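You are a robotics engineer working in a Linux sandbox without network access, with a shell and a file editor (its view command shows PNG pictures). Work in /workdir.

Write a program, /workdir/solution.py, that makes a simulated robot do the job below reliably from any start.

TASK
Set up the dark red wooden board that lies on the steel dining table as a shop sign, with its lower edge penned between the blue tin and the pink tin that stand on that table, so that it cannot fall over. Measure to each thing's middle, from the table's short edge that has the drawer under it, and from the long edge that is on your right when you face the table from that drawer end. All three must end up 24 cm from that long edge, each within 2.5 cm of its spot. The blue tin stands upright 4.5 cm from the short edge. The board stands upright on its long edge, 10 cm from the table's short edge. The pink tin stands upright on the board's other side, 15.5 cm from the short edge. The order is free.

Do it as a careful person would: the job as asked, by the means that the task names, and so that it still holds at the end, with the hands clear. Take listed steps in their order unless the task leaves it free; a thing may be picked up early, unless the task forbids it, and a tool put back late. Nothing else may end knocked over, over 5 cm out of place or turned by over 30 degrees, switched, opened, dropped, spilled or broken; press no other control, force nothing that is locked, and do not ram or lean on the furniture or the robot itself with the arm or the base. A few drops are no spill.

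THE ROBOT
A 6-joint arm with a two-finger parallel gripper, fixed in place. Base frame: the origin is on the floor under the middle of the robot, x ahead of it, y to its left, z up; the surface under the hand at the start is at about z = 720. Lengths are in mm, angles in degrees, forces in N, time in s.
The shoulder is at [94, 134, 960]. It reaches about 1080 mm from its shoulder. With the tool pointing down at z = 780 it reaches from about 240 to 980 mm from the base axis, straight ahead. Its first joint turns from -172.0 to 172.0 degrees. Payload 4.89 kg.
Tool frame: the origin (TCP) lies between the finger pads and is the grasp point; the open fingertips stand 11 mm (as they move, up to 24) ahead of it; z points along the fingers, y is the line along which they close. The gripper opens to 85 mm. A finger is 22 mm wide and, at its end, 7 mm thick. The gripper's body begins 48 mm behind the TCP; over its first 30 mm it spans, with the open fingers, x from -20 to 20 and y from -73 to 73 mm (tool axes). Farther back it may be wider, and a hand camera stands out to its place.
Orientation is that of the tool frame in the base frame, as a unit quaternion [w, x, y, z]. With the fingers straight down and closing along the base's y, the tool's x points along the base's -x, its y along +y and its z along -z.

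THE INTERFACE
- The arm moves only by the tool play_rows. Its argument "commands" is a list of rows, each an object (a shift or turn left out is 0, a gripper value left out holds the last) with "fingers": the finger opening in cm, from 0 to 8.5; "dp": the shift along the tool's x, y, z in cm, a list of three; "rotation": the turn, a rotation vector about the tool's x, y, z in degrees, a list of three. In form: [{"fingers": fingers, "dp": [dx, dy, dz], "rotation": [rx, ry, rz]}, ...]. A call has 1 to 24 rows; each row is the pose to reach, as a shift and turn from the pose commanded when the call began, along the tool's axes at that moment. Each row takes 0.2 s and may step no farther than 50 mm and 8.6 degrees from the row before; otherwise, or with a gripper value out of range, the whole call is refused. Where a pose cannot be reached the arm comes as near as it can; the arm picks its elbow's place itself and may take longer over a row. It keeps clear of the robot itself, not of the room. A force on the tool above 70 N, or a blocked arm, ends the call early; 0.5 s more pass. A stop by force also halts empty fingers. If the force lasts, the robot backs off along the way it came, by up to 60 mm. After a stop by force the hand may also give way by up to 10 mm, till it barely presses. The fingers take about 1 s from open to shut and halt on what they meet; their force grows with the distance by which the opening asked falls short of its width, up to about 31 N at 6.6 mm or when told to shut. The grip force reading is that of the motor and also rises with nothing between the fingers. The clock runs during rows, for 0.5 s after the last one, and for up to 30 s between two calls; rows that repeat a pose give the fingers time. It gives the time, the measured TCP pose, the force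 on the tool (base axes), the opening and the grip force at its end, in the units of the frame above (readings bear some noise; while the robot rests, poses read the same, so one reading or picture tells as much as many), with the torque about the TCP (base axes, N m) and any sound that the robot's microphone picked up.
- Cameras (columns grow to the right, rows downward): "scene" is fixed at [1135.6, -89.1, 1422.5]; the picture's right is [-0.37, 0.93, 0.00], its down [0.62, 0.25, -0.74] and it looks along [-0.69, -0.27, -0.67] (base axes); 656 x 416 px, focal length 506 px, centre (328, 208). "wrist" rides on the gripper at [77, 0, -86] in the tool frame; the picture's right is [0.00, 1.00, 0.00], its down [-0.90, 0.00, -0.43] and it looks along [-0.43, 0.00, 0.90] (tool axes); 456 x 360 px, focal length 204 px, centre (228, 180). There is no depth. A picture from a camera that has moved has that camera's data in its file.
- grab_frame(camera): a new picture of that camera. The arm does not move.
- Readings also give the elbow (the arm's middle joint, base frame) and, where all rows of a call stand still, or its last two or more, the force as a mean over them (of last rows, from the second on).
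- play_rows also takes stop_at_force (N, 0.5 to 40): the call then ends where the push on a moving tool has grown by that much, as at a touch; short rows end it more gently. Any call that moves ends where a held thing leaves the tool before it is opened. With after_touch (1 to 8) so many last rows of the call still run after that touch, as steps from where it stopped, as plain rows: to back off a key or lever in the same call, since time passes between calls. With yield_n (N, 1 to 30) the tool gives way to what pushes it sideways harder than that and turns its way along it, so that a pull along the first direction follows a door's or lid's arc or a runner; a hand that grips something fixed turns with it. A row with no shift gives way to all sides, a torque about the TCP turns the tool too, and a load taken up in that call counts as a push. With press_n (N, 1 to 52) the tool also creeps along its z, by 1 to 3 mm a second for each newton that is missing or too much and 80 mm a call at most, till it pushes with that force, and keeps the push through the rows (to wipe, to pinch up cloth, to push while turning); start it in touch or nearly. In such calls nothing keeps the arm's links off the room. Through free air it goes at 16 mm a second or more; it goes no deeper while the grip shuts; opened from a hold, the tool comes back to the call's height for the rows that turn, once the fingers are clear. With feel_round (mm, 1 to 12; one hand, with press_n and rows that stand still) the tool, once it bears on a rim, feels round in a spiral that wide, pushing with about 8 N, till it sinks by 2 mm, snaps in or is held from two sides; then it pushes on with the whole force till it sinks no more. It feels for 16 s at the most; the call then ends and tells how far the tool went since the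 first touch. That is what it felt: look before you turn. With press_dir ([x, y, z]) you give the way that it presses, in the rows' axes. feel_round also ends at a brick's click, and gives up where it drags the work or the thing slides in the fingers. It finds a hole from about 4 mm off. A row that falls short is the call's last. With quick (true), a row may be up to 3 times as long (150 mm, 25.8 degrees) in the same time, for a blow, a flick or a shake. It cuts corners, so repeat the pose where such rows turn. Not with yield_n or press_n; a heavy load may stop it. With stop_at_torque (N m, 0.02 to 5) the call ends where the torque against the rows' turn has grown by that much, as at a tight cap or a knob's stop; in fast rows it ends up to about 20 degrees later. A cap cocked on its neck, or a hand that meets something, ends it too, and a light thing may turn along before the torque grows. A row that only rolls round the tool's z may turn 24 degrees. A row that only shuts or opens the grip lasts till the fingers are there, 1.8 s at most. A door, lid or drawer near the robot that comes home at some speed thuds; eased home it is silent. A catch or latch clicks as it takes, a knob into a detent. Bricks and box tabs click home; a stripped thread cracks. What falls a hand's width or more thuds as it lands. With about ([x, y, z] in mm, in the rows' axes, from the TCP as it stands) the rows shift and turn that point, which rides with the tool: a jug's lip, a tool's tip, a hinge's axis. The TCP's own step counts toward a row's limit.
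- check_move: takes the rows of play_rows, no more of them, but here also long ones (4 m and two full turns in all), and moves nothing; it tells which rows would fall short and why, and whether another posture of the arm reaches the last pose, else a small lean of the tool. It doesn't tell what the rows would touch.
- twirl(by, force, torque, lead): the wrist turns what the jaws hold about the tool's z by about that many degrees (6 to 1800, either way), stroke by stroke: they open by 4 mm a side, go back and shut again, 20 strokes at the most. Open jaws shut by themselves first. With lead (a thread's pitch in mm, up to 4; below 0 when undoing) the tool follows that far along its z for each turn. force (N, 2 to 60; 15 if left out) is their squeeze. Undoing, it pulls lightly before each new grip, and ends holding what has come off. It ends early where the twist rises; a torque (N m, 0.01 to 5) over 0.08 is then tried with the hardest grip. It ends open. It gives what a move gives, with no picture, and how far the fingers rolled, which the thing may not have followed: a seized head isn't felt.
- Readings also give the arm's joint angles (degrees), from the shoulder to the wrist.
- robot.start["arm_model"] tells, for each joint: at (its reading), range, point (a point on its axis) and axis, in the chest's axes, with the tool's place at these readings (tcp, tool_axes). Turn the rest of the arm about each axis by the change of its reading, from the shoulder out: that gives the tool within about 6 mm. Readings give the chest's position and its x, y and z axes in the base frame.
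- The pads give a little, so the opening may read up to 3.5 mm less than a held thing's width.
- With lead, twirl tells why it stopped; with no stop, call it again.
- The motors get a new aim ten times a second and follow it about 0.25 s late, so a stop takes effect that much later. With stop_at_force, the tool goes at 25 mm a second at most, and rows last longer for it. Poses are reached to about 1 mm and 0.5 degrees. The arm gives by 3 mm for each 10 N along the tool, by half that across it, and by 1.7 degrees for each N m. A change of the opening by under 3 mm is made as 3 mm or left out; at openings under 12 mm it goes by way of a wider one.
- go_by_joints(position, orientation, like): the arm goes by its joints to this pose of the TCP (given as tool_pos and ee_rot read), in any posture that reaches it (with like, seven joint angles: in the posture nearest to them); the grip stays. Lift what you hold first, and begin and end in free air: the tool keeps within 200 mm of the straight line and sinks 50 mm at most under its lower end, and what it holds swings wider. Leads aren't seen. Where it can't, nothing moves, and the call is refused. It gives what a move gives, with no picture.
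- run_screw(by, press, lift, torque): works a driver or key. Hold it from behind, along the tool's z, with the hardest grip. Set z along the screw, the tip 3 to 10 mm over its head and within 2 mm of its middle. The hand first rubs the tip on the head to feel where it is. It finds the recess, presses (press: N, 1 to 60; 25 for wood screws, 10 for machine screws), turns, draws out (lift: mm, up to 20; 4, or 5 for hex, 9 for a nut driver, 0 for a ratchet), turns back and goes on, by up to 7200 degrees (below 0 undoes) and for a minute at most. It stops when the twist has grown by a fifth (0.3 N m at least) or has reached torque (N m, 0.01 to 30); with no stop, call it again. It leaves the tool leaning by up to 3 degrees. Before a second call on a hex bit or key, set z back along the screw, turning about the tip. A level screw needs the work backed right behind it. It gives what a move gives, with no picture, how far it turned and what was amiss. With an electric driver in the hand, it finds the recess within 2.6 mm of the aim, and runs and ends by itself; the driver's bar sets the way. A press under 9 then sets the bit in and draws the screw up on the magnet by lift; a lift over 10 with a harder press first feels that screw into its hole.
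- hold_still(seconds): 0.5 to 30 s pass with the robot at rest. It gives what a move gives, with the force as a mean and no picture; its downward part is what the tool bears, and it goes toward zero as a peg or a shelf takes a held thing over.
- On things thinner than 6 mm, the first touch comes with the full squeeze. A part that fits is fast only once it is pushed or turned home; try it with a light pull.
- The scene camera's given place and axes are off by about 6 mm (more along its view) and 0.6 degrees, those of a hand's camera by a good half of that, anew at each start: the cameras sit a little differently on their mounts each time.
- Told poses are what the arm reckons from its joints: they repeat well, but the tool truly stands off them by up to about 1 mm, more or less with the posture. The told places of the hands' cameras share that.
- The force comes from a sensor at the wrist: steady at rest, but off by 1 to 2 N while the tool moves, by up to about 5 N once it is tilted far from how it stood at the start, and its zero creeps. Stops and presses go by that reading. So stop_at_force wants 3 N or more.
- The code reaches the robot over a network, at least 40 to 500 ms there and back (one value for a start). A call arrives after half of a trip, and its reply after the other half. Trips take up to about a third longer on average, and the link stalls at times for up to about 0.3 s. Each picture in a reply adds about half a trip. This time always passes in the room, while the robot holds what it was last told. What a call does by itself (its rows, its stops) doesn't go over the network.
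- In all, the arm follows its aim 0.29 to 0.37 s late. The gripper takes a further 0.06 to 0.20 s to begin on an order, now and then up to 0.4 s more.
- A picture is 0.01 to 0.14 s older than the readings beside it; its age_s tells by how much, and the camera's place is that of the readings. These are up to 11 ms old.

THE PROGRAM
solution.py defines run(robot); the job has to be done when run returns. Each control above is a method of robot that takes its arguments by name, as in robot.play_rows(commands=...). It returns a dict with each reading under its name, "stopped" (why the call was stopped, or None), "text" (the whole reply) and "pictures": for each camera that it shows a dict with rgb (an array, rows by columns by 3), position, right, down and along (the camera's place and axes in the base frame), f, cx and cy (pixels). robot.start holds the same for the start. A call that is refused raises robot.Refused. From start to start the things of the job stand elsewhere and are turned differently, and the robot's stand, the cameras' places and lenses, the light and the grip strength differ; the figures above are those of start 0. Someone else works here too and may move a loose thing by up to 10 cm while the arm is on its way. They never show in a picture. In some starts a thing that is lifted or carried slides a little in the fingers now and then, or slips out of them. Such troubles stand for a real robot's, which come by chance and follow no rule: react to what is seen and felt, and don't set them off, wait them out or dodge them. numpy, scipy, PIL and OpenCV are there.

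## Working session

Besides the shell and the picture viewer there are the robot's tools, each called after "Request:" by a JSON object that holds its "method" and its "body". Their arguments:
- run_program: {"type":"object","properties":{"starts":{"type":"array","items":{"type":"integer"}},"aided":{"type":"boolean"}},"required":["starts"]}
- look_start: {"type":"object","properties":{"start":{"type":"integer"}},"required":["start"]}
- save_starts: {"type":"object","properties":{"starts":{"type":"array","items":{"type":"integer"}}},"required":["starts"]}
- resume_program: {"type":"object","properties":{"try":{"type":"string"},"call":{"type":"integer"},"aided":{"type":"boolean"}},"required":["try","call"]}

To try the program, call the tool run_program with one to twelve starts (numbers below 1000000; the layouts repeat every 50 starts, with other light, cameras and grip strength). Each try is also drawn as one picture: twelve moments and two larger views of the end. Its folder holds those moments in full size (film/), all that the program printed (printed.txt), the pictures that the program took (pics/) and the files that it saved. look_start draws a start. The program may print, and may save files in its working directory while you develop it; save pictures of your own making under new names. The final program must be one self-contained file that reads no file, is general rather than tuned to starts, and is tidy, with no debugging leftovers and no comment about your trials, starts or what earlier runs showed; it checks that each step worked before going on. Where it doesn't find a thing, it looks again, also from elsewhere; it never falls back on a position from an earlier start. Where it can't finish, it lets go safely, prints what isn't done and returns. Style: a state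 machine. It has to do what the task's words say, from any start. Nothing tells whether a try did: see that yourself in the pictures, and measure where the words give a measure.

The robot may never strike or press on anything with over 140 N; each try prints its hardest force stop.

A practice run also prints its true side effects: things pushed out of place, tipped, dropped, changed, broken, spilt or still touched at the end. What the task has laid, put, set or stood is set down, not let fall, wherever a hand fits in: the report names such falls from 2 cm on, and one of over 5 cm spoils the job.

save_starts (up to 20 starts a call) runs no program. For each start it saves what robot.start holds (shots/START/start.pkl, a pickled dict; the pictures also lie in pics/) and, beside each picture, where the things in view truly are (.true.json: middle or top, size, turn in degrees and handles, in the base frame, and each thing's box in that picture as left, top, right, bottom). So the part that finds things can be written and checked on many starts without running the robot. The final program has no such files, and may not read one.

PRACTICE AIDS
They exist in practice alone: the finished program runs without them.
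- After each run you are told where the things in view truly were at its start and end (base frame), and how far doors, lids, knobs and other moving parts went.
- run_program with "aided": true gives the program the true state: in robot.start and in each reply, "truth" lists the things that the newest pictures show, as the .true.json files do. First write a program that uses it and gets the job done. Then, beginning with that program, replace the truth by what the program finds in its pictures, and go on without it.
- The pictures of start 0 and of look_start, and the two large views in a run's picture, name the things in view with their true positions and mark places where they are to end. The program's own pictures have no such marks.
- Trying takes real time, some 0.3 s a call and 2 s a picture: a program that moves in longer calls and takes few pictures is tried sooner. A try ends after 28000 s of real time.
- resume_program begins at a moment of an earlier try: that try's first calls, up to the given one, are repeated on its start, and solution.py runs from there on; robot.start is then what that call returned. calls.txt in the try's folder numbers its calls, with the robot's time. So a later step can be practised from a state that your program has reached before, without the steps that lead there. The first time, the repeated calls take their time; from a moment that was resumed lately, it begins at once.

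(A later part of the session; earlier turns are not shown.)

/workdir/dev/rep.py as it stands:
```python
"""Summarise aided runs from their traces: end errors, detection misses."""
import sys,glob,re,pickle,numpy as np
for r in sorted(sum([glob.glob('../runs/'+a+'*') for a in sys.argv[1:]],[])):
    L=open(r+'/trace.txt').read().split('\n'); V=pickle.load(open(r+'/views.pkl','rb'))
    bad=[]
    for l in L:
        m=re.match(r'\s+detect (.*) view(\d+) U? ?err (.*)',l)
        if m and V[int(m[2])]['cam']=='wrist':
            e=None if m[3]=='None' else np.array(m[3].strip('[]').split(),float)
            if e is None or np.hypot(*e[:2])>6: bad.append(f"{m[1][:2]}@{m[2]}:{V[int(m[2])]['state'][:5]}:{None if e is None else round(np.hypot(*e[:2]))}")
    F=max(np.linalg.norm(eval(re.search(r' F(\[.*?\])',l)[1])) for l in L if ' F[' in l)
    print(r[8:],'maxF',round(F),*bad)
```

Request:
{"method": "run_program", "body": {"starts": [115,165,117,104,107,111,116,120,128,200,208,219], "aided": true}}

```text
start 115: the program ran to its end; ended at 180 s after 101 calls; force stops 0; side effects: none; picture: runs/016_start115/film.png
truly, at the start (base frame, mm): sardines tin middle [680.0, -552.0, 760.0], turned 175.0 degrees; dining table end top [380.0, -470.0, 720.0], turned -90.0 degrees; altar tablet middle [697.0, -350.0, 731.0], turned -90.0 degrees; lychees tin middle [720.0, -202.0, 760.0], turned 40.0 degrees; used rice bowl middle [460.0, -130.0, 747.0], turned -90.0 degrees; table drawer middle [441.0, -350.0, 623.0], slid to 0.0 (shut 0.0, open 255.0)
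truly, at the end (base frame, mm): sardines tin middle [325.0, -470.0, 760.0], turned 171.0 degrees; dining table end top [380.0, -470.0, 720.0], turned -90.0 degrees; altar tablet middle [380.0, -469.0, 782.0], turned -90.0 degrees; lychees tin middle [438.0, -470.0, 760.0], turned 40.0 degrees; table drawer middle [441.0, -350.0, 623.0], slid to 0.0 (shut 0.0, open 255.0); used rice bowl middle [460.0, -130.0, 747.0], turned -90.0 degrees
truly, parts that move: table drawer slides from 0 (shut) to 255 (open) mm: 0 at the start, 0 to 0 on the way, 0 at the end
The board stands between the two tins.
survey@0 drag_board@23 push_board@43 raise_board@65 place_tin@92 place_tin@133 inspect@172
table [ 279.5 -708.1   -0.2] mount [ -0.8   6.9 -11.7   0.2  -0.    0.1] lane 240.0

start 165: the program ran to its end; ended at 242 s after 133 calls; force stops 0; side effects: none; picture: runs/016_start165/film.png
truly, at the start (base frame, mm): sardines tin middle [680.0, -552.0, 760.0], turned 175.0 degrees; dining table end top [380.0, -470.0, 720.0], turned -90.0 degrees; altar tablet middle [697.0, -350.0, 731.0], turned -90.0 degrees; lychees tin middle [720.0, -202.0, 760.0], turned 40.0 degrees; used rice bowl middle [460.0, -130.0, 747.0], turned -90.0 degrees
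truly, at the end (base frame, mm): sardines tin middle [324.0, -470.0, 760.0], turned 175.0 degrees; dining table end top [380.0, -470.0, 720.0], turned -90.0 degrees; altar tablet middle [380.0, -471.0, 782.0], turned -90.0 degrees; lychees tin middle [435.0, -471.0, 760.0], turned 41.0 degrees; table drawer middle [442.0, -350.0, 623.0], slid to 0.0 (shut 0.0, open 255.0); used rice bowl middle [460.0, -130.0, 747.0], turned -90.0 degrees
truly, parts that move: table drawer slides from 0 (shut) to 255 (open) mm: 0 at the start, 0 to 0 on the way, 0 at the end
DRAG_BOARD: the fingertips did not land on the board
PLACE_TIN: the blue tin has slipped
The board stands between the two tins.
survey@0 drag_board@24 recover@36 drag_board@50 push_board@69 raise_board@92 place_tin@119 recover@136 place_tin@151 place_tin@192 inspect@234
table [ 278.9 -709.9   -0.1] mount [-3.   3.2  0.7 -0.  -0.4  0. ] lane 240.0

start 117: the program ran to its end; ended at 184 s after 113 calls; force stops 0; side effects: none; picture: runs/016_start117/film.png
truly, at the start (base frame, mm): sardines tin middle [706.0, -661.0, 760.0], turned -100.0 degrees; dining table end top [380.0, -520.0, 720.0], turned -90.0 degrees; altar tablet middle [697.0, -400.0, 731.0], turned -90.0 degrees; lychees tin middle [723.0, -256.0, 760.0], turned 17.0 degrees; table drawer middle [442.0, -400.0, 623.0], slid to 0.0 (shut 0.0, open 255.0); used rice bowl middle [460.0, -180.0, 747.0], turned -90.0 degrees
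truly, at the end (base frame, mm): sardines tin middle [326.0, -520.0, 760.0], turned -99.0 degrees; dining table end top [380.0, -520.0, 720.0], turned -90.0 degrees; altar tablet middle [380.0, -521.0, 782.0], turned -90.0 degrees; lychees tin middle [437.0, -519.0, 760.0], turned 17.0 degrees; table drawer middle [442.0, -400.0, 623.0], slid to 0.0 (shut 0.0, open 255.0); used rice bowl middle [460.0, -180.0, 747.0], turned -90.0 degrees
truly, parts that move: table drawer slides from 0 (shut) to 255 (open) mm: 0 at the start, 0 to 0 on the way, 0 at the end
The board stands between the two tins.
survey@0 drag_board@22 push_board@43 raise_board@65 place_tin@92 place_tin@137 inspect@176
table [ 280.4 -760.1    0. ] mount [-1.6  2.1 -8.3  0.5 -0.1 -0.2] lane 240.0

start 104: the program ran to its end; ended at 236 s after 145 calls; force stops 0; side effects: none; picture: runs/016_start104/film.png
truly, at the start (base frame, mm): sardines tin middle [716.0, -622.0, 760.0], turned 168.0 degrees; dining table end top [430.0, -470.0, 720.0], turned -90.0 degrees; altar tablet middle [747.0, -350.0, 731.0], turned -90.0 degrees; lychees tin middle [776.0, -189.0, 760.0], turned 139.0 degrees; used rice bowl middle [510.0, -130.0, 747.0], turned -90.0 degrees
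truly, at the end (base frame, mm): sardines tin middle [375.0, -470.0, 760.0], turned 171.0 degrees; dining table end top [430.0, -470.0, 720.0], turned -90.0 degrees; altar tablet middle [431.0, -471.0, 782.0], turned -90.0 degrees; lychees tin middle [488.0, -471.0, 760.0], turned 139.0 degrees; table drawer middle [492.0, -350.0, 623.0], slid to 0.0 (shut 0.0, open 255.0); used rice bowl middle [510.0, -130.0, 747.0], turned -90.0 degrees
truly, parts that move: table drawer slides from 0 (shut) to 255 (open) mm: 0 at the start, 0 to 0 on the way, 0 at the end
DRAG_BOARD: the board is not centred under the fingertips
PLACE_TIN: stopped in row 7: the held thing left the tool; the commanded pose is now the measured one
The board stands between the two tins.
survey@0 drag_board@22 recover@33 drag_board@48 push_board@68 raise_board@89 place_tin@116 recover@133 place_tin@148 place_tin@189 inspect@228
table [ 330.5 -710.2   -0.1] mount [-0.8  5.1 -4.8  0.   0.1  0.1] lane 240.0

start 107: the program ran to its end; ended at 181 s after 113 calls; force stops 0; side effects: none; picture: runs/016_start107/film.png
truly, at the start (base frame, mm): sardines tin middle [748.0, -604.0, 760.0], turned -78.0 degrees; dining table end top [430.0, -520.0, 720.0], turned -90.0 degrees; altar tablet middle [747.0, -400.0, 731.0], turned -90.0 degrees; lychees tin middle [771.0, -254.0, 760.0], turned -62.0 degrees; used rice bowl middle [510.0, -180.0, 747.0], turned -90.0 degrees; table drawer middle [491.0, -400.0, 623.0], slid to 0.0 (shut 0.0, open 255.0)
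truly, at the end (base frame, mm): sardines tin middle [374.0, -521.0, 760.0], turned -78.0 degrees; dining table end top [430.0, -520.0, 720.0], turned -90.0 degrees; altar tablet middle [430.0, -520.0, 782.0], turned -90.0 degrees; lychees tin middle [487.0, -521.0, 760.0], turned -62.0 degrees; table drawer middle [491.0, -400.0, 623.0], slid to 0.0 (shut 0.0, open 255.0); used rice bowl middle [510.0, -180.0, 747.0], turned -90.0 degrees
truly, parts that move: table drawer slides from 0 (shut) to 255 (open) mm: 0 at the start, 0 to 0 on the way, 0 at the end
The board stands between the two tins.
survey@0 drag_board@21 push_board@42 raise_board@64 place_tin@90 place_tin@134 inspect@173
table [ 330.3 -760.8    0.1] mount [-0.9  2.7 -2.6 -0.1 -0.   0.4] lane 240.0

start 111: the program ran to its end; ended at 287 s after 151 calls; force stops 0; side effects: none; picture: runs/016_start111/film.png
truly, at the start (base frame, mm): sardines tin middle [782.0, -608.0, 760.0], turned 101.0 degrees; dining table end top [430.0, -470.0, 720.0], turned -90.0 degrees; altar tablet middle [747.0, -350.0, 731.0], turned -90.0 degrees; lychees tin middle [802.0, -196.0, 760.0], turned 116.0 degrees; used rice bowl middle [510.0, -130.0, 747.0], turned -90.0 degrees
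truly, at the end (base frame, mm): sardines tin middle [375.0, -470.0, 760.0], turned 134.0 degrees; dining table end top [430.0, -470.0, 720.0], turned -90.0 degrees; altar tablet middle [431.0, -470.0, 782.0], turned -90.0 degrees; lychees tin middle [487.0, -472.0, 760.0], turned 126.0 degrees; table drawer middle [491.0, -350.0, 623.0], slid to 0.0 (shut 0.0, open 255.0); used rice bowl middle [510.0, -130.0, 747.0], turned -90.0 degrees
truly, parts that move: table drawer slides from 0 (shut) to 255 (open) mm: 0 at the start, 0 to 0 on the way, 0 at the end
PLACE_TIN: the pink tin has slipped
PLACE_TIN: the pink tin has slipped
The board stands between the two tins.
survey@0 drag_board@25 push_board@49 raise_board@73 place_tin@102 place_tin@157 recover@179 place_tin@198 recover@218 place_tin@237 inspect@278
table [ 330.7 -710.4    0.1] mount [ 0.7  4.3 -2.3  0.2  0.   0.4] lane 240.0

start 116: the program ran to its end; ended at 235 s after 120 calls; force stops 0; side effects: none; picture: runs/016_start116/film.png
truly, at the start (base frame, mm): sardines tin middle [817.0, -457.0, 760.0], turned 101.0 degrees; dining table end top [480.0, -270.0, 720.0], turned -90.0 degrees; altar tablet middle [797.0, -150.0, 731.0], turned -90.0 degrees; lychees tin middle [862.0, 113.0, 760.0], turned 149.0 degrees; used rice bowl middle [560.0, 70.0, 747.0], turned -90.0 degrees; table drawer middle [542.0, -150.0, 623.0], slid to 0.0 (shut 0.0, open 255.0)
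truly, at the end (base frame, mm): sardines tin middle [423.0, -271.0, 760.0], turned 101.0 degrees; dining table end top [480.0, -270.0, 720.0], turned -90.0 degrees; altar tablet middle [480.0, -268.0, 782.0], turned -90.0 degrees; lychees tin middle [539.0, -270.0, 760.0], turned 120.0 degrees; table drawer middle [542.0, -150.0, 623.0], slid to 0.0 (shut 0.0, open 255.0); used rice bowl middle [560.0, 70.0, 747.0], turned -90.0 degrees
truly, parts that move: table drawer slides from 0 (shut) to 255 (open) mm: 0 at the start, 0 to 0 on the way, 0 at the end
DRAG_BOARD: the fingertips did not land on the board
The board stands between the two tins.
survey@0 drag_board@23 recover@36 drag_board@53 push_board@76 raise_board@100 place_tin@129 place_tin@179 inspect@226
table [ 380.6 -510.1    0.1] mount [-0.2  3.2 -0.5  0.  -0.   0.1] lane 240.0

start 120: the program ran to its end; ended at 202 s after 103 calls; force stops 0; side effects: none; picture: runs/016_start120/film.png
truly, at the start (base frame, mm): sardines tin middle [674.0, -603.0, 760.0], turned 80.0 degrees; dining table end top [380.0, -470.0, 720.0], turned -90.0 degrees; altar tablet middle [697.0, -350.0, 731.0], turned -90.0 degrees; lychees tin middle [718.0, -142.0, 760.0], turned -42.0 degrees; used rice bowl middle [460.0, -130.0, 747.0], turned -90.0 degrees
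truly, at the end (base frame, mm): sardines tin middle [326.0, -470.0, 760.0], turned 80.0 degrees; dining table end top [380.0, -470.0, 720.0], turned -90.0 degrees; altar tablet middle [380.0, -470.0, 782.0], turned -90.0 degrees; lychees tin middle [437.0, -470.0, 760.0], turned -42.0 degrees; table drawer middle [441.0, -350.0, 623.0], slid to 0.0 (shut 0.0, open 255.0); used rice bowl middle [460.0, -130.0, 747.0], turned -90.0 degrees
truly, parts that move: table drawer slides from 0 (shut) to 255 (open) mm: 0 at the start, 0 to 0 on the way, 0 at the end
The board stands between the two tins.
survey@0 drag_board@25 push_board@48 raise_board@72 place_tin@101 place_tin@148 inspect@193
table [ 279.8 -709.4   -0. ] mount [  0.1   2.5 -13.2   0.2   0.1   0.1] lane 240.0

start 128: the program ran to its end; ended at 235 s after 123 calls; force stops 0; side effects: none; picture: runs/016_start128/film.png
truly, at the start (base frame, mm): sardines tin middle [692.0, -574.0, 760.0], turned 80.0 degrees; dining table end top [380.0, -520.0, 720.0], turned -90.0 degrees; altar tablet middle [697.0, -400.0, 731.0], turned -90.0 degrees; lychees tin middle [752.0, -245.0, 760.0], turned 111.0 degrees; used rice bowl middle [460.0, -180.0, 747.0], turned -90.0 degrees; table drawer middle [442.0, -400.0, 623.0], slid to 0.0 (shut 0.0, open 255.0)
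truly, at the end (base frame, mm): sardines tin middle [325.0, -519.0, 760.0], turned 80.0 degrees; dining table end top [380.0, -520.0, 720.0], turned -90.0 degrees; altar tablet middle [381.0, -519.0, 782.0], turned -90.0 degrees; lychees tin middle [436.0, -519.0, 760.0], turned 112.0 degrees; table drawer middle [442.0, -400.0, 623.0], slid to 0.0 (shut 0.0, open 255.0); used rice bowl middle [460.0, -180.0, 747.0], turned -90.0 degrees
truly, parts that move: table drawer slides from 0 (shut) to 255 (open) mm: 0 at the start, 0 to 0 on the way, 0 at the end
DRAG_BOARD: the board is not centred under the fingertips
The board stands between the two tins.
survey@0 drag_board@32 recover@43 drag_board@59 push_board@80 raise_board@104 place_tin@133 place_tin@182 inspect@226
table [ 281.1 -757.6    0.2] mount [ 0.4  0.7 -1.8 -0.1  0.2  0. ] lane 240.0

start 200: the program ran to its end; ended at 183 s after 105 calls; force stops 0; side effects: none; picture: runs/016_start200/film.png
truly, at the start (base frame, mm): sardines tin middle [720.0, -590.0, 760.0], turned 80.0 degrees; dining table end top [380.0, -420.0, 720.0], turned -90.0 degrees; altar tablet middle [697.0, -300.0, 731.0], turned -90.0 degrees; lychees tin middle [737.0, -113.0, 760.0], turned -173.0 degrees
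truly, at the end (base frame, mm): sardines tin middle [324.0, -419.0, 760.0], turned 80.0 degrees; dining table end top [380.0, -420.0, 720.0], turned -90.0 degrees; altar tablet middle [380.0, -419.0, 782.0], turned -90.0 degrees; lychees tin middle [435.0, -420.0, 760.0], turned -172.0 degrees; table drawer middle [441.0, -300.0, 623.0], slid to 0.0 (shut 0.0, open 255.0); used rice bowl middle [460.0, -80.0, 747.0], turned -90.0 degrees
truly, parts that move: table drawer slides from 0 (shut) to 255 (open) mm: 0 at the start, 0 to 0 on the way, 0 at the end
The board stands between the two tins.
survey@0 drag_board@24 push_board@45 raise_board@66 place_tin@92 place_tin@137 inspect@176
table [ 278.6 -659.    -0.2] mount [ 4.8  4.2 -0.1  0.2  0.1 -0.3] lane 240.0

start 208: the program ran to its end; ended at 209 s after 103 calls; force stops 0; side effects: none; picture: runs/016_start208/film.png
truly, at the start (base frame, mm): sardines tin middle [657.0, -623.0, 760.0], turned 174.0 degrees; dining table end top [380.0, -520.0, 720.0], turned -90.0 degrees; altar tablet middle [697.0, -400.0, 731.0], turned -90.0 degrees; lychees tin middle [716.0, -182.0, 760.0], turned 160.0 degrees
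truly, at the end (base frame, mm): sardines tin middle [323.0, -521.0, 760.0], turned 174.0 degrees; dining table end top [380.0, -520.0, 720.0], turned -90.0 degrees; altar tablet middle [380.0, -520.0, 782.0], turned -90.0 degrees; lychees tin middle [436.0, -522.0, 760.0], turned 161.0 degrees; table drawer middle [441.0, -400.0, 623.0], slid to 0.0 (shut 0.0, open 255.0); used rice bowl middle [460.0, -180.0, 747.0], turned -90.0 degrees
truly, parts that move: table drawer slides from 0 (shut) to 255 (open) mm: 0 at the start, 0 to 0 on the way, 0 at the end
The board stands between the two tins.
survey@0 drag_board@26 push_board@50 raise_board@75 place_tin@104 place_tin@151 inspect@199
table [ 278.5 -760.7   -0.1] mount [-3.4  0.   1.2  0.2  0.2 -0.1] lane 240.0

start 219: the program ran to its end; ended at 230 s after 125 calls; force stops 0; side effects: none; picture: runs/016_start219/film.png
truly, at the start (base frame, mm): sardines tin middle [706.0, -627.0, 760.0], turned -79.0 degrees; dining table end top [380.0, -520.0, 720.0], turned -90.0 degrees; altar tablet middle [697.0, -400.0, 731.0], turned -90.0 degrees; lychees tin middle [741.0, -190.0, 760.0], turned 131.0 degrees; used rice bowl middle [460.0, -180.0, 747.0], turned -90.0 degrees; table drawer middle [441.0, -400.0, 623.0], slid to 0.0 (shut 0.0, open 255.0)
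truly, at the end (base frame, mm): sardines tin middle [324.0, -523.0, 760.0], turned -79.0 degrees; dining table end top [380.0, -520.0, 720.0], turned -90.0 degrees; altar tablet middle [380.0, -519.0, 782.0], turned -90.0 degrees; lychees tin middle [438.0, -523.0, 760.0], turned 134.0 degrees; table drawer middle [441.0, -400.0, 623.0], slid to 0.0 (shut 0.0, open 255.0); used rice bowl middle [460.0, -180.0, 747.0], turned -90.0 degrees
truly, parts that move: table drawer slides from 0 (shut) to 255 (open) mm: 0 at the start, 0 to 0 on the way, 0 at the end
PLACE_TIN: the pink tin is not seen where it was
The board stands between the two tins.
survey@0 drag_board@24 push_board@48 raise_board@72 place_tin@100 place_tin@153 recover@159 place_tin@177 inspect@221
table [ 279.  -762.8   -0.2] mount [ 0.2  0.1 -8.   0.   0.   0.3] lane 240.0
```

```bash
cd /workdir/dev && python3 rep.py 016; for s in 104 128; do grep -n "SETBACK the board is not centred" -B3 ../runs/016_start$s/trace.txt | cut -c1-200; done; grep -n "SETBACK stopped" -B2 -A3 ../runs/016_start104/trace.txt | cut -c1-200;  grep -n "SETBACK the pink" -B2 -A3 ../runs/016_start111/trace.txt | cut -c1-200
```

```text
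016_start104 maxF 10 bo@7:drag_:None
016_start107 maxF 9
016_start111 maxF 9
016_start115 maxF 11
016_start116 maxF 8
016_start117 maxF 9
016_start120 maxF 10 pi@3:surve:6
016_start128 maxF 10 bl@3:surve:None
016_start165 maxF 11 bo@3:surve:6
016_start200 maxF 10 bl@3:surve:8
016_start208 maxF 9
016_start219 maxF 11 pi@3:surve:7
13-   detect pink tin view6  err [ -2.5 -13.5   0. ]
14-16 drag_board t33.4 [748.2, -351.3, 752.9] F[1.3, 0.5, 0.3] o85.2/0.2 bo[800, -367, 731]-91/90 bl[716, -622, 760]168/0 pi[776, -189, 760]139/0 stopped in row 19: the force on the tool changed by as
15-   detect board view7  err None
16:   SETBACK the board is not centred under the fingertips
18-   detect blue tin view9  err [ 19.5 -18.6   0. ]
19-21 drag_board t43.2 [696.8, -399.1, 752.0] F[0.0, -0.1, 0.8] o85.2/0.2 bo[655, -369, 731]-90/90 bl[692, -574, 760]80/0 pi[752, -245, 760]111/0 stopped in row 20: the force on the tool changed by as
20-   detect board view10  err [-1.2  0.5  0.3]
21:   SETBACK the board is not centred under the fingertips
66-   detect pink tin view22  err [ -2.4 -12.    0. ]
67-80 place_tin t132.6 [609.1, -637.7, 805.5] F[0.2, 0.2, 0.2] o12.0/0.9 bo[431, -471, 782]-90/0 bl[669, -632, 760]177/0 pi[776, -189, 760]139/0 stopped in row 7: the held thing left the tool; the com
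68:   SETBACK stopped in row 7: the held thing left the tool; the commanded pose is now the measured one
69-81 recover t134.7 [609.1, -637.8, 805.8] F[0.7, -0.1, 0.3] o52.4/0.1 bo[431, -471, 782]-90/0 bl[669, -632, 760]177/0 pi[776, -189, 760]139/0 
70-82 recover t136.8 [609.2, -637.7, 894.7] F[0.5, 0.1, 0.2] o52.4/0.1 bo[431, -471, 782]-90/0 bl[669, -632, 760]177/0 pi[776, -189, 760]139/0 
71-83 recover t138.7 [609.2, -637.8, 894.7] F[0.6, 0.0, -0.1] o85.2/0.1 bo[431, -471, 782]-90/0 bl[669, -632, 760]177/0 pi[776, -189, 760]139/0 
77-   detect blue tin view27  err [10.2 13.1  0. ]
78-95 place_tin t178.6 [715.6, -286.1, 806.4] F[-0.5, 1.4, 0.5] o73.3/28.6 bo[431, -470, 782]-90/0 bl[375, -470, 760]134/0 pi[719, -287, 760]118/0 
79:   SETBACK the pink tin has slipped
80-96 recover t180.0 [715.6, -285.9, 806.4] F[0.3, 0.2, -1.8] o73.3/28.3 bo[431, -470, 782]-90/0 bl[375, -470, 760]134/0 pi[718, -286, 760]118/0 stopped in row 3: the force on the tool changed by as m
81-97 recover t182.0 [715.7, -286.0, 806.4] F[0.1, 0.0, 0.6] o85.1/0.1 bo[431, -470, 782]-90/0 bl[375, -470, 760]134/0 pi[719, -286, 760]118/0 
82-98 recover t184.3 [715.4, -286.2, 895.1] F[-0.4, 0.0, 0.0] o85.1/0.1 bo[431, -470, 782]-90/0 bl[375, -470, 760]134/0 pi[719, -286, 760]118/0 
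--
97-   detect blue tin view33  err [10.  12.7  0. ]
98-115 place_tin t218.2 [631.4, -376.9, 805.1] F[1.1, 1.3, 2.1] o73.3/28.6 bo[431, -470, 782]-90/0 bl[375, -470, 760]134/0 pi[645, -377, 760]126/0 
99:   SETBACK the pink tin has slipped
100-116 recover t219.7 [631.4, -376.8, 805.0] F[-0.1, 0.0, 0.3] o73.3/28.5 bo[431, -470, 782]-90/0 bl[375, -470, 760]134/0 pi[645, -377, 760]126/0 stopped in row 3: the force on the tool changed by as
101-117 recover t221.6 [631.3, -376.8, 805.0] F[0.0, 0.2, -0.1] o85.1/0.0 bo[431, -470, 782]-90/0 bl[375, -470, 760]134/0 pi[645, -377, 760]126/0 
102-118 recover t223.9 [631.1, -377.8, 895.2] F[-0.7, -0.2, 0.2] o85.1/0.3 bo[431, -470, 782]-90/0 bl[375, -470, 760]134/0 pi[645, -377, 760]126/0 
```

Request:
{"method": "run_program", "body": {"starts": [302,305,312,314,318,321,323,325,326,329,403,410], "aided": true}}

```text
start 302: the program ran to its end; ended at 205 s after 105 calls; force stops 0; side effects: none; picture: runs/017_start302/film.png
truly, at the start (base frame, mm): sardines tin middle [700.0, -467.0, 760.0], turned -91.0 degrees; dining table end top [380.0, -420.0, 720.0], turned -90.0 degrees; altar tablet middle [697.0, -300.0, 731.0], turned -90.0 degrees; lychees tin middle [755.0, -123.0, 760.0], turned 48.0 degrees; used rice bowl middle [460.0, -80.0, 747.0], turned -90.0 degrees; table drawer middle [442.0, -300.0, 623.0], slid to 0.0 (shut 0.0, open 255.0)
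truly, at the end (base frame, mm): sardines tin middle [324.0, -420.0, 760.0], turned -91.0 degrees; dining table end top [380.0, -420.0, 720.0], turned -90.0 degrees; altar tablet middle [380.0, -419.0, 782.0], turned -91.0 degrees; lychees tin middle [436.0, -420.0, 760.0], turned 48.0 degrees; table drawer middle [442.0, -300.0, 623.0], slid to 0.0 (shut 0.0, open 255.0); used rice bowl middle [460.0, -80.0, 747.0], turned -90.0 degrees
truly, parts that move: table drawer slides from 0 (shut) to 255 (open) mm: 0 at the start, 0 to 0 on the way, 0 at the end
The board stands between the two tins.
survey@0 drag_board@24 push_board@47 raise_board@71 place_tin@99 place_tin@150 inspect@196
table [ 279.8 -657.8   -0.1] mount [-1.8  3.7 -6.8  0.3 -0.3  0. ] lane 240.0

start 305: the program ran to its end; ended at 192 s after 115 calls; force stops 0; side effects: none; picture: runs/017_start305/film.png
truly, at the start (base frame, mm): sardines tin middle [759.0, -609.0, 760.0], turned 100.0 degrees; dining table end top [430.0, -420.0, 720.0], turned -90.0 degrees; altar tablet middle [747.0, -300.0, 731.0], turned -90.0 degrees; lychees tin middle [777.0, 3.0, 760.0], turned -10.0 degrees; used rice bowl middle [510.0, -80.0, 747.0], turned -90.0 degrees
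truly, at the end (base frame, mm): sardines tin middle [374.0, -421.0, 760.0], turned 101.0 degrees; dining table end top [430.0, -420.0, 720.0], turned -90.0 degrees; altar tablet middle [430.0, -419.0, 782.0], turned -90.0 degrees; lychees tin middle [486.0, -420.0, 760.0], turned -9.0 degrees; table drawer middle [491.0, -300.0, 623.0], slid to 0.0 (shut 0.0, open 255.0); used rice bowl middle [510.0, -80.0, 747.0], turned -90.0 degrees
truly, parts that move: table drawer slides from 0 (shut) to 255 (open) mm: 0 at the start, 0 to 0 on the way, 0 at the end
The board stands between the two tins.
survey@0 drag_board@23 push_board@44 raise_board@66 place_tin@93 place_tin@141 inspect@184
table [ 329.1 -660.5   -0.1] mount [-8.1  3.8 -7.   0.  -0.3 -0. ] lane 240.0

start 312: the program ran to its end; ended at 196 s after 115 calls; force stops 0; side effects: none; picture: runs/017_start312/film.png
truly, at the start (base frame, mm): sardines tin middle [713.0, -643.0, 760.0], turned 78.0 degrees; dining table end top [380.0, -470.0, 720.0], turned -90.0 degrees; altar tablet middle [697.0, -350.0, 731.0], turned -90.0 degrees; lychees tin middle [761.0, -134.0, 760.0], turned -64.0 degrees; table drawer middle [442.0, -350.0, 623.0], slid to 0.0 (shut 0.0, open 255.0); used rice bowl middle [460.0, -130.0, 747.0], turned -90.0 degrees
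truly, at the end (base frame, mm): sardines tin middle [325.0, -470.0, 760.0], turned 78.0 degrees; dining table end top [380.0, -470.0, 720.0], turned -90.0 degrees; altar tablet middle [380.0, -469.0, 782.0], turned -90.0 degrees; lychees tin middle [435.0, -470.0, 760.0], turned -64.0 degrees; table drawer middle [442.0, -350.0, 623.0], slid to 0.0 (shut 0.0, open 255.0); used rice bowl middle [460.0, -130.0, 747.0], turned -90.0 degrees
truly, parts that move: table drawer slides from 0 (shut) to 255 (open) mm: 0 at the start, 0 to 0 on the way, 0 at the end
The board stands between the two tins.
survey@0 drag_board@23 push_board@45 raise_board@68 place_tin@95 place_tin@142 inspect@187
table [ 280.6 -709.6   -0. ] mount [ 0.6  7.1 -6.2 -0.1  0.1  0.1] lane 240.0

start 314: the program ran to its end; ended at 216 s after 140 calls; force stops 0; side effects: none; picture: runs/017_start314/film.png
truly, at the start (base frame, mm): sardines tin middle [710.0, -660.0, 760.0], turned -102.0 degrees; dining table end top [380.0, -470.0, 720.0], turned -90.0 degrees; altar tablet middle [697.0, -350.0, 731.0], turned -90.0 degrees; lychees tin middle [744.0, -182.0, 760.0], turned -179.0 degrees; used rice bowl middle [460.0, -130.0, 747.0], turned -90.0 degrees
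truly, at the end (base frame, mm): sardines tin middle [325.0, -471.0, 760.0], turned -105.0 degrees; dining table end top [380.0, -470.0, 720.0], turned -90.0 degrees; altar tablet middle [379.0, -469.0, 782.0], turned -90.0 degrees; lychees tin middle [434.0, -471.0, 760.0], turned -179.0 degrees; table drawer middle [442.0, -350.0, 623.0], slid to 0.0 (shut 0.0, open 255.0); used rice bowl middle [460.0, -130.0, 747.0], turned -90.0 degrees
truly, parts that move: table drawer slides from 0 (shut) to 255 (open) mm: 0 at the start, 0 to 0 on the way, 0 at the end
PLACE_TIN: stopped in row 6: the held thing left the tool; the commanded pose is now the measured one
The board stands between the two tins.
survey@0 drag_board@22 push_board@43 raise_board@65 place_tin@92 recover@108 place_tin@124 place_tin@168 inspect@208
table [ 278.4 -711.3   -0.3] mount [-1.   3.2 -3.7  0.   0.2  0.4] lane 240.0

start 318: the program ran to its end; ended at 239 s after 120 calls; force stops 0; side effects: none; picture: runs/017_start318/film.png
truly, at the start (base frame, mm): sardines tin middle [729.0, -536.0, 760.0], turned -176.0 degrees; dining table end top [380.0, -470.0, 720.0], turned -90.0 degrees; altar tablet middle [697.0, -350.0, 731.0], turned -90.0 degrees; lychees tin middle [773.0, -177.0, 760.0], turned 36.0 degrees; used rice bowl middle [460.0, -130.0, 747.0], turned -90.0 degrees
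truly, at the end (base frame, mm): sardines tin middle [326.0, -471.0, 760.0], turned -173.0 degrees; dining table end top [380.0, -470.0, 720.0], turned -90.0 degrees; altar tablet middle [382.0, -470.0, 782.0], turned -90.0 degrees; lychees tin middle [437.0, -470.0, 760.0], turned 36.0 degrees; table drawer middle [441.0, -350.0, 623.0], slid to 0.0 (shut 0.0, open 255.0); used rice bowl middle [460.0, -130.0, 747.0], turned -90.0 degrees
truly, parts that move: table drawer slides from 0 (shut) to 255 (open) mm: 0 at the start, 0 to 0 on the way, 0 at the end
DRAG_BOARD: the board is not centred under the fingertips
The board stands between the two tins.
survey@0 drag_board@25 recover@38 drag_board@54 push_board@76 raise_board@101 place_tin@129 place_tin@182 inspect@229
table [ 281.1 -710.4    0. ] mount [ 0.   3.9 -7.3  0.1  0.1  0.1] lane 240.0

start 321: the program ran to its end; ended at 204 s after 129 calls; force stops 0; side effects: none; picture: runs/017_start321/film.png
truly, at the start (base frame, mm): sardines tin middle [762.0, -601.0, 760.0], turned 173.0 degrees; dining table end top [430.0, -420.0, 720.0], turned -90.0 degrees; altar tablet middle [747.0, -300.0, 731.0], turned -90.0 degrees; lychees tin middle [780.0, -23.0, 760.0], turned -139.0 degrees; table drawer middle [491.0, -300.0, 623.0], slid to 0.0 (shut 0.0, open 255.0)
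truly, at the end (base frame, mm): sardines tin middle [375.0, -420.0, 760.0], turned 173.0 degrees; dining table end top [430.0, -420.0, 720.0], turned -90.0 degrees; altar tablet middle [430.0, -420.0, 782.0], turned -90.0 degrees; lychees tin middle [486.0, -420.0, 760.0], turned -138.0 degrees; table drawer middle [491.0, -300.0, 623.0], slid to 0.0 (shut 0.0, open 255.0); used rice bowl middle [510.0, -80.0, 747.0], turned -90.0 degrees
truly, parts that move: table drawer slides from 0 (shut) to 255 (open) mm: 0 at the start, 0 to 0 on the way, 0 at the end
DRAG_BOARD: the fingertips did not land on the board
The board stands between the two tins.
survey@0 drag_board@22 recover@33 drag_board@47 push_board@66 raise_board@87 place_tin@113 place_tin@156 inspect@196
table [ 330.3 -660.4    0.1] mount [ -0.3   1.8 -11.6   0.2   0.1   0.1] lane 240.0

start 323: the program ran to its end; ended at 224 s after 120 calls; force stops 0; side effects: none; picture: runs/017_start323/film.png
truly, at the start (base frame, mm): sardines tin middle [704.0, -510.0, 760.0], turned -168.0 degrees; dining table end top [380.0, -420.0, 720.0], turned -90.0 degrees; altar tablet middle [697.0, -300.0, 731.0], turned -90.0 degrees; lychees tin middle [742.0, -26.0, 760.0], turned -157.0 degrees; used rice bowl middle [460.0, -80.0, 747.0], turned -90.0 degrees; table drawer middle [441.0, -300.0, 623.0], slid to 0.0 (shut 0.0, open 255.0)
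truly, at the end (base frame, mm): sardines tin middle [324.0, -421.0, 760.0], turned -168.0 degrees; dining table end top [380.0, -420.0, 720.0], turned -90.0 degrees; altar tablet middle [380.0, -420.0, 782.0], turned -90.0 degrees; lychees tin middle [435.0, -420.0, 760.0], turned -157.0 degrees; table drawer middle [441.0, -300.0, 623.0], slid to 0.0 (shut 0.0, open 255.0); used rice bowl middle [460.0, -80.0, 747.0], turned -90.0 degrees
truly, parts that move: table drawer slides from 0 (shut) to 255 (open) mm: 0 at the start, 0 to 0 on the way, 0 at the end
DRAG_BOARD: the board is not centred under the fingertips
The board stands between the two tins.
survey@0 drag_board@22 recover@34 drag_board@50 push_board@72 raise_board@95 place_tin@123 place_tin@171 inspect@216
table [ 278.9 -659.5   -0.2] mount [-0.6  0.2  0.7 -0.1  0.2 -0.3] lane 240.0

start 325: the program ran to its end; ended at 203 s after 103 calls; force stops 0; side effects: none; picture: runs/017_start325/film.png
truly, at the start (base frame, mm): sardines tin middle [725.0, -514.0, 760.0], turned 81.0 degrees; dining table end top [380.0, -470.0, 720.0], turned -90.0 degrees; altar tablet middle [697.0, -350.0, 731.0], turned -90.0 degrees; lychees tin middle [750.0, -184.0, 760.0], turned -111.0 degrees; used rice bowl middle [460.0, -130.0, 747.0], turned -90.0 degrees; table drawer middle [442.0, -350.0, 623.0], slid to 0.0 (shut 0.0, open 255.0)
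truly, at the end (base frame, mm): sardines tin middle [325.0, -471.0, 760.0], turned 81.0 degrees; dining table end top [380.0, -470.0, 720.0], turned -90.0 degrees; altar tablet middle [380.0, -470.0, 782.0], turned -90.0 degrees; lychees tin middle [436.0, -471.0, 760.0], turned -111.0 degrees; table drawer middle [442.0, -350.0, 623.0], slid to 0.0 (shut 0.0, open 255.0); used rice bowl middle [460.0, -130.0, 747.0], turned -90.0 degrees
truly, parts that move: table drawer slides from 0 (shut) to 255 (open) mm: 0 at the start, 0 to 0 on the way, 0 at the end
The board stands between the two tins.
survey@0 drag_board@24 push_board@46 raise_board@70 place_tin@99 place_tin@150 inspect@194
table [ 279.4 -709.7   -0.1] mount [-0.2  2.9 -3.3  0.  -0.5  0.1] lane 240.0

start 326: the program ran to its end; ended at 219 s after 115 calls; force stops 0; side effects: none; picture: runs/017_start326/film.png
truly, at the start (base frame, mm): sardines tin middle [780.0, -580.0, 760.0], turned 79.0 degrees; dining table end top [430.0, -420.0, 720.0], turned -90.0 degrees; altar tablet middle [747.0, -300.0, 731.0], turned -90.0 degrees; lychees tin middle [827.0, -91.0, 760.0], turned 150.0 degrees; table drawer middle [492.0, -300.0, 623.0], slid to 0.0 (shut 0.0, open 255.0)
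truly, at the end (base frame, mm): sardines tin middle [373.0, -420.0, 760.0], turned 80.0 degrees; dining table end top [430.0, -420.0, 720.0], turned -90.0 degrees; altar tablet middle [429.0, -419.0, 782.0], turned -90.0 degrees; lychees tin middle [484.0, -422.0, 760.0], turned 153.0 degrees; table drawer middle [492.0, -300.0, 623.0], slid to 0.0 (shut 0.0, open 255.0); used rice bowl middle [510.0, -80.0, 747.0], turned -90.0 degrees
truly, parts that move: table drawer slides from 0 (shut) to 255 (open) mm: 0 at the start, 0 to 0 on the way, 0 at the end
The board stands between the two tins.
survey@0 drag_board@26 push_board@50 raise_board@75 place_tin@104 place_tin@160 inspect@209
table [ 328.4 -660.5   -0.1] mount [-0.9  2.2  0.3  0.1  0.2  0.1] lane 240.0

start 329: the program ran to its end; ended at 179 s after 101 calls; force stops 0; side effects: none; picture: runs/017_start329/film.png
truly, at the start (base frame, mm): sardines tin middle [668.0, -497.0, 760.0], turned -82.0 degrees; dining table end top [380.0, -420.0, 720.0], turned -90.0 degrees; altar tablet middle [697.0, -300.0, 731.0], turned -90.0 degrees; lychees tin middle [725.0, -106.0, 760.0], turned 59.0 degrees
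truly, at the end (base frame, mm): sardines tin middle [325.0, -420.0, 760.0], turned -81.0 degrees; dining table end top [380.0, -420.0, 720.0], turned -90.0 degrees; altar tablet middle [381.0, -418.0, 782.0], turned -90.0 degrees; lychees tin middle [436.0, -420.0, 760.0], turned 59.0 degrees; table drawer middle [442.0, -300.0, 623.0], slid to 0.0 (shut 0.0, open 255.0); used rice bowl middle [460.0, -80.0, 747.0], turned -90.0 degrees
truly, parts that move: table drawer slides from 0 (shut) to 255 (open) mm: 0 at the start, 0 to 0 on the way, 0 at the end
The board stands between the two tins.
survey@0 drag_board@23 push_board@44 raise_board@65 place_tin@91 place_tin@132 inspect@172
table [ 279.7 -659.1   -0.1] mount [ 0.6  4.7 -2.   0.1  0.3 -0.1] lane 240.0

start 403: the program ran to its end; ended at 220 s after 115 calls; force stops 0; side effects: none; picture: runs/017_start403/film.png
truly, at the start (base frame, mm): sardines tin middle [760.0, -572.0, 760.0], turned -8.0 degrees; dining table end top [430.0, -420.0, 720.0], turned -90.0 degrees; altar tablet middle [747.0, -300.0, 731.0], turned -90.0 degrees; lychees tin middle [782.0, -90.0, 760.0], turned 25.0 degrees; used rice bowl middle [510.0, -80.0, 747.0], turned -90.0 degrees; table drawer middle [491.0, -300.0, 623.0], slid to 0.0 (shut 0.0, open 255.0)
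truly, at the end (base frame, mm): sardines tin middle [375.0, -421.0, 760.0], turned -9.0 degrees; dining table end top [430.0, -420.0, 720.0], turned -90.0 degrees; altar tablet middle [431.0, -420.0, 782.0], turned -90.0 degrees; lychees tin middle [488.0, -421.0, 760.0], turned 25.0 degrees; table drawer middle [491.0, -300.0, 623.0], slid to 0.0 (shut 0.0, open 255.0); used rice bowl middle [510.0, -80.0, 747.0], turned -90.0 degrees
truly, parts that move: table drawer slides from 0 (shut) to 255 (open) mm: 0 at the start, 0 to 0 on the way, 0 at the end
The board stands between the two tins.
survey@0 drag_board@24 push_board@49 raise_board@74 place_tin@103 place_tin@159 inspect@210
table [ 330.3 -660.4    0. ] mount [ 2.3  1.6 -4.8  0.2 -0.1 -0. ] lane 240.0

start 410: the program ran to its end; ended at 278 s after 161 calls; force stops 0; side effects: none; picture: runs/017_start410/film.png
truly, at the start (base frame, mm): sardines tin middle [681.0, -622.0, 760.0], turned 98.0 degrees; dining table end top [380.0, -470.0, 720.0], turned -90.0 degrees; altar tablet middle [697.0, -350.0, 731.0], turned -90.0 degrees; lychees tin middle [736.0, -70.0, 760.0], turned -24.0 degrees; used rice bowl middle [460.0, -130.0, 747.0], turned -90.0 degrees
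truly, at the end (base frame, mm): sardines tin middle [321.0, -472.0, 760.0], turned 100.0 degrees; dining table end top [380.0, -470.0, 720.0], turned -90.0 degrees; altar tablet middle [380.0, -469.0, 782.0], turned -89.0 degrees; lychees tin middle [438.0, -472.0, 760.0], turned -18.0 degrees; table drawer middle [442.0, -350.0, 623.0], slid to 0.0 (shut 0.0, open 255.0); used rice bowl middle [460.0, -130.0, 747.0], turned -90.0 degrees
truly, parts that move: table drawer slides from 0 (shut) to 255 (open) mm: 0 at the start, 0 to 0 on the way, 0 at the end
PLACE_TIN: the blue tin has slipped
PLACE_TIN: the pink tin has slipped
PLACE_TIN: the pink tin has slipped
The board stands between the two tins.
survey@0 drag_board@23 push_board@43 raise_board@65 place_tin@91 recover@104 place_tin@122 place_tin@165 recover@187 place_tin@204 recover@226 place_tin@242 inspect@270
table [ 280.2 -711.4    0.2] mount [-1.2  4.7  2.2 -0.3 -0.   0.3] lane 240.0
```

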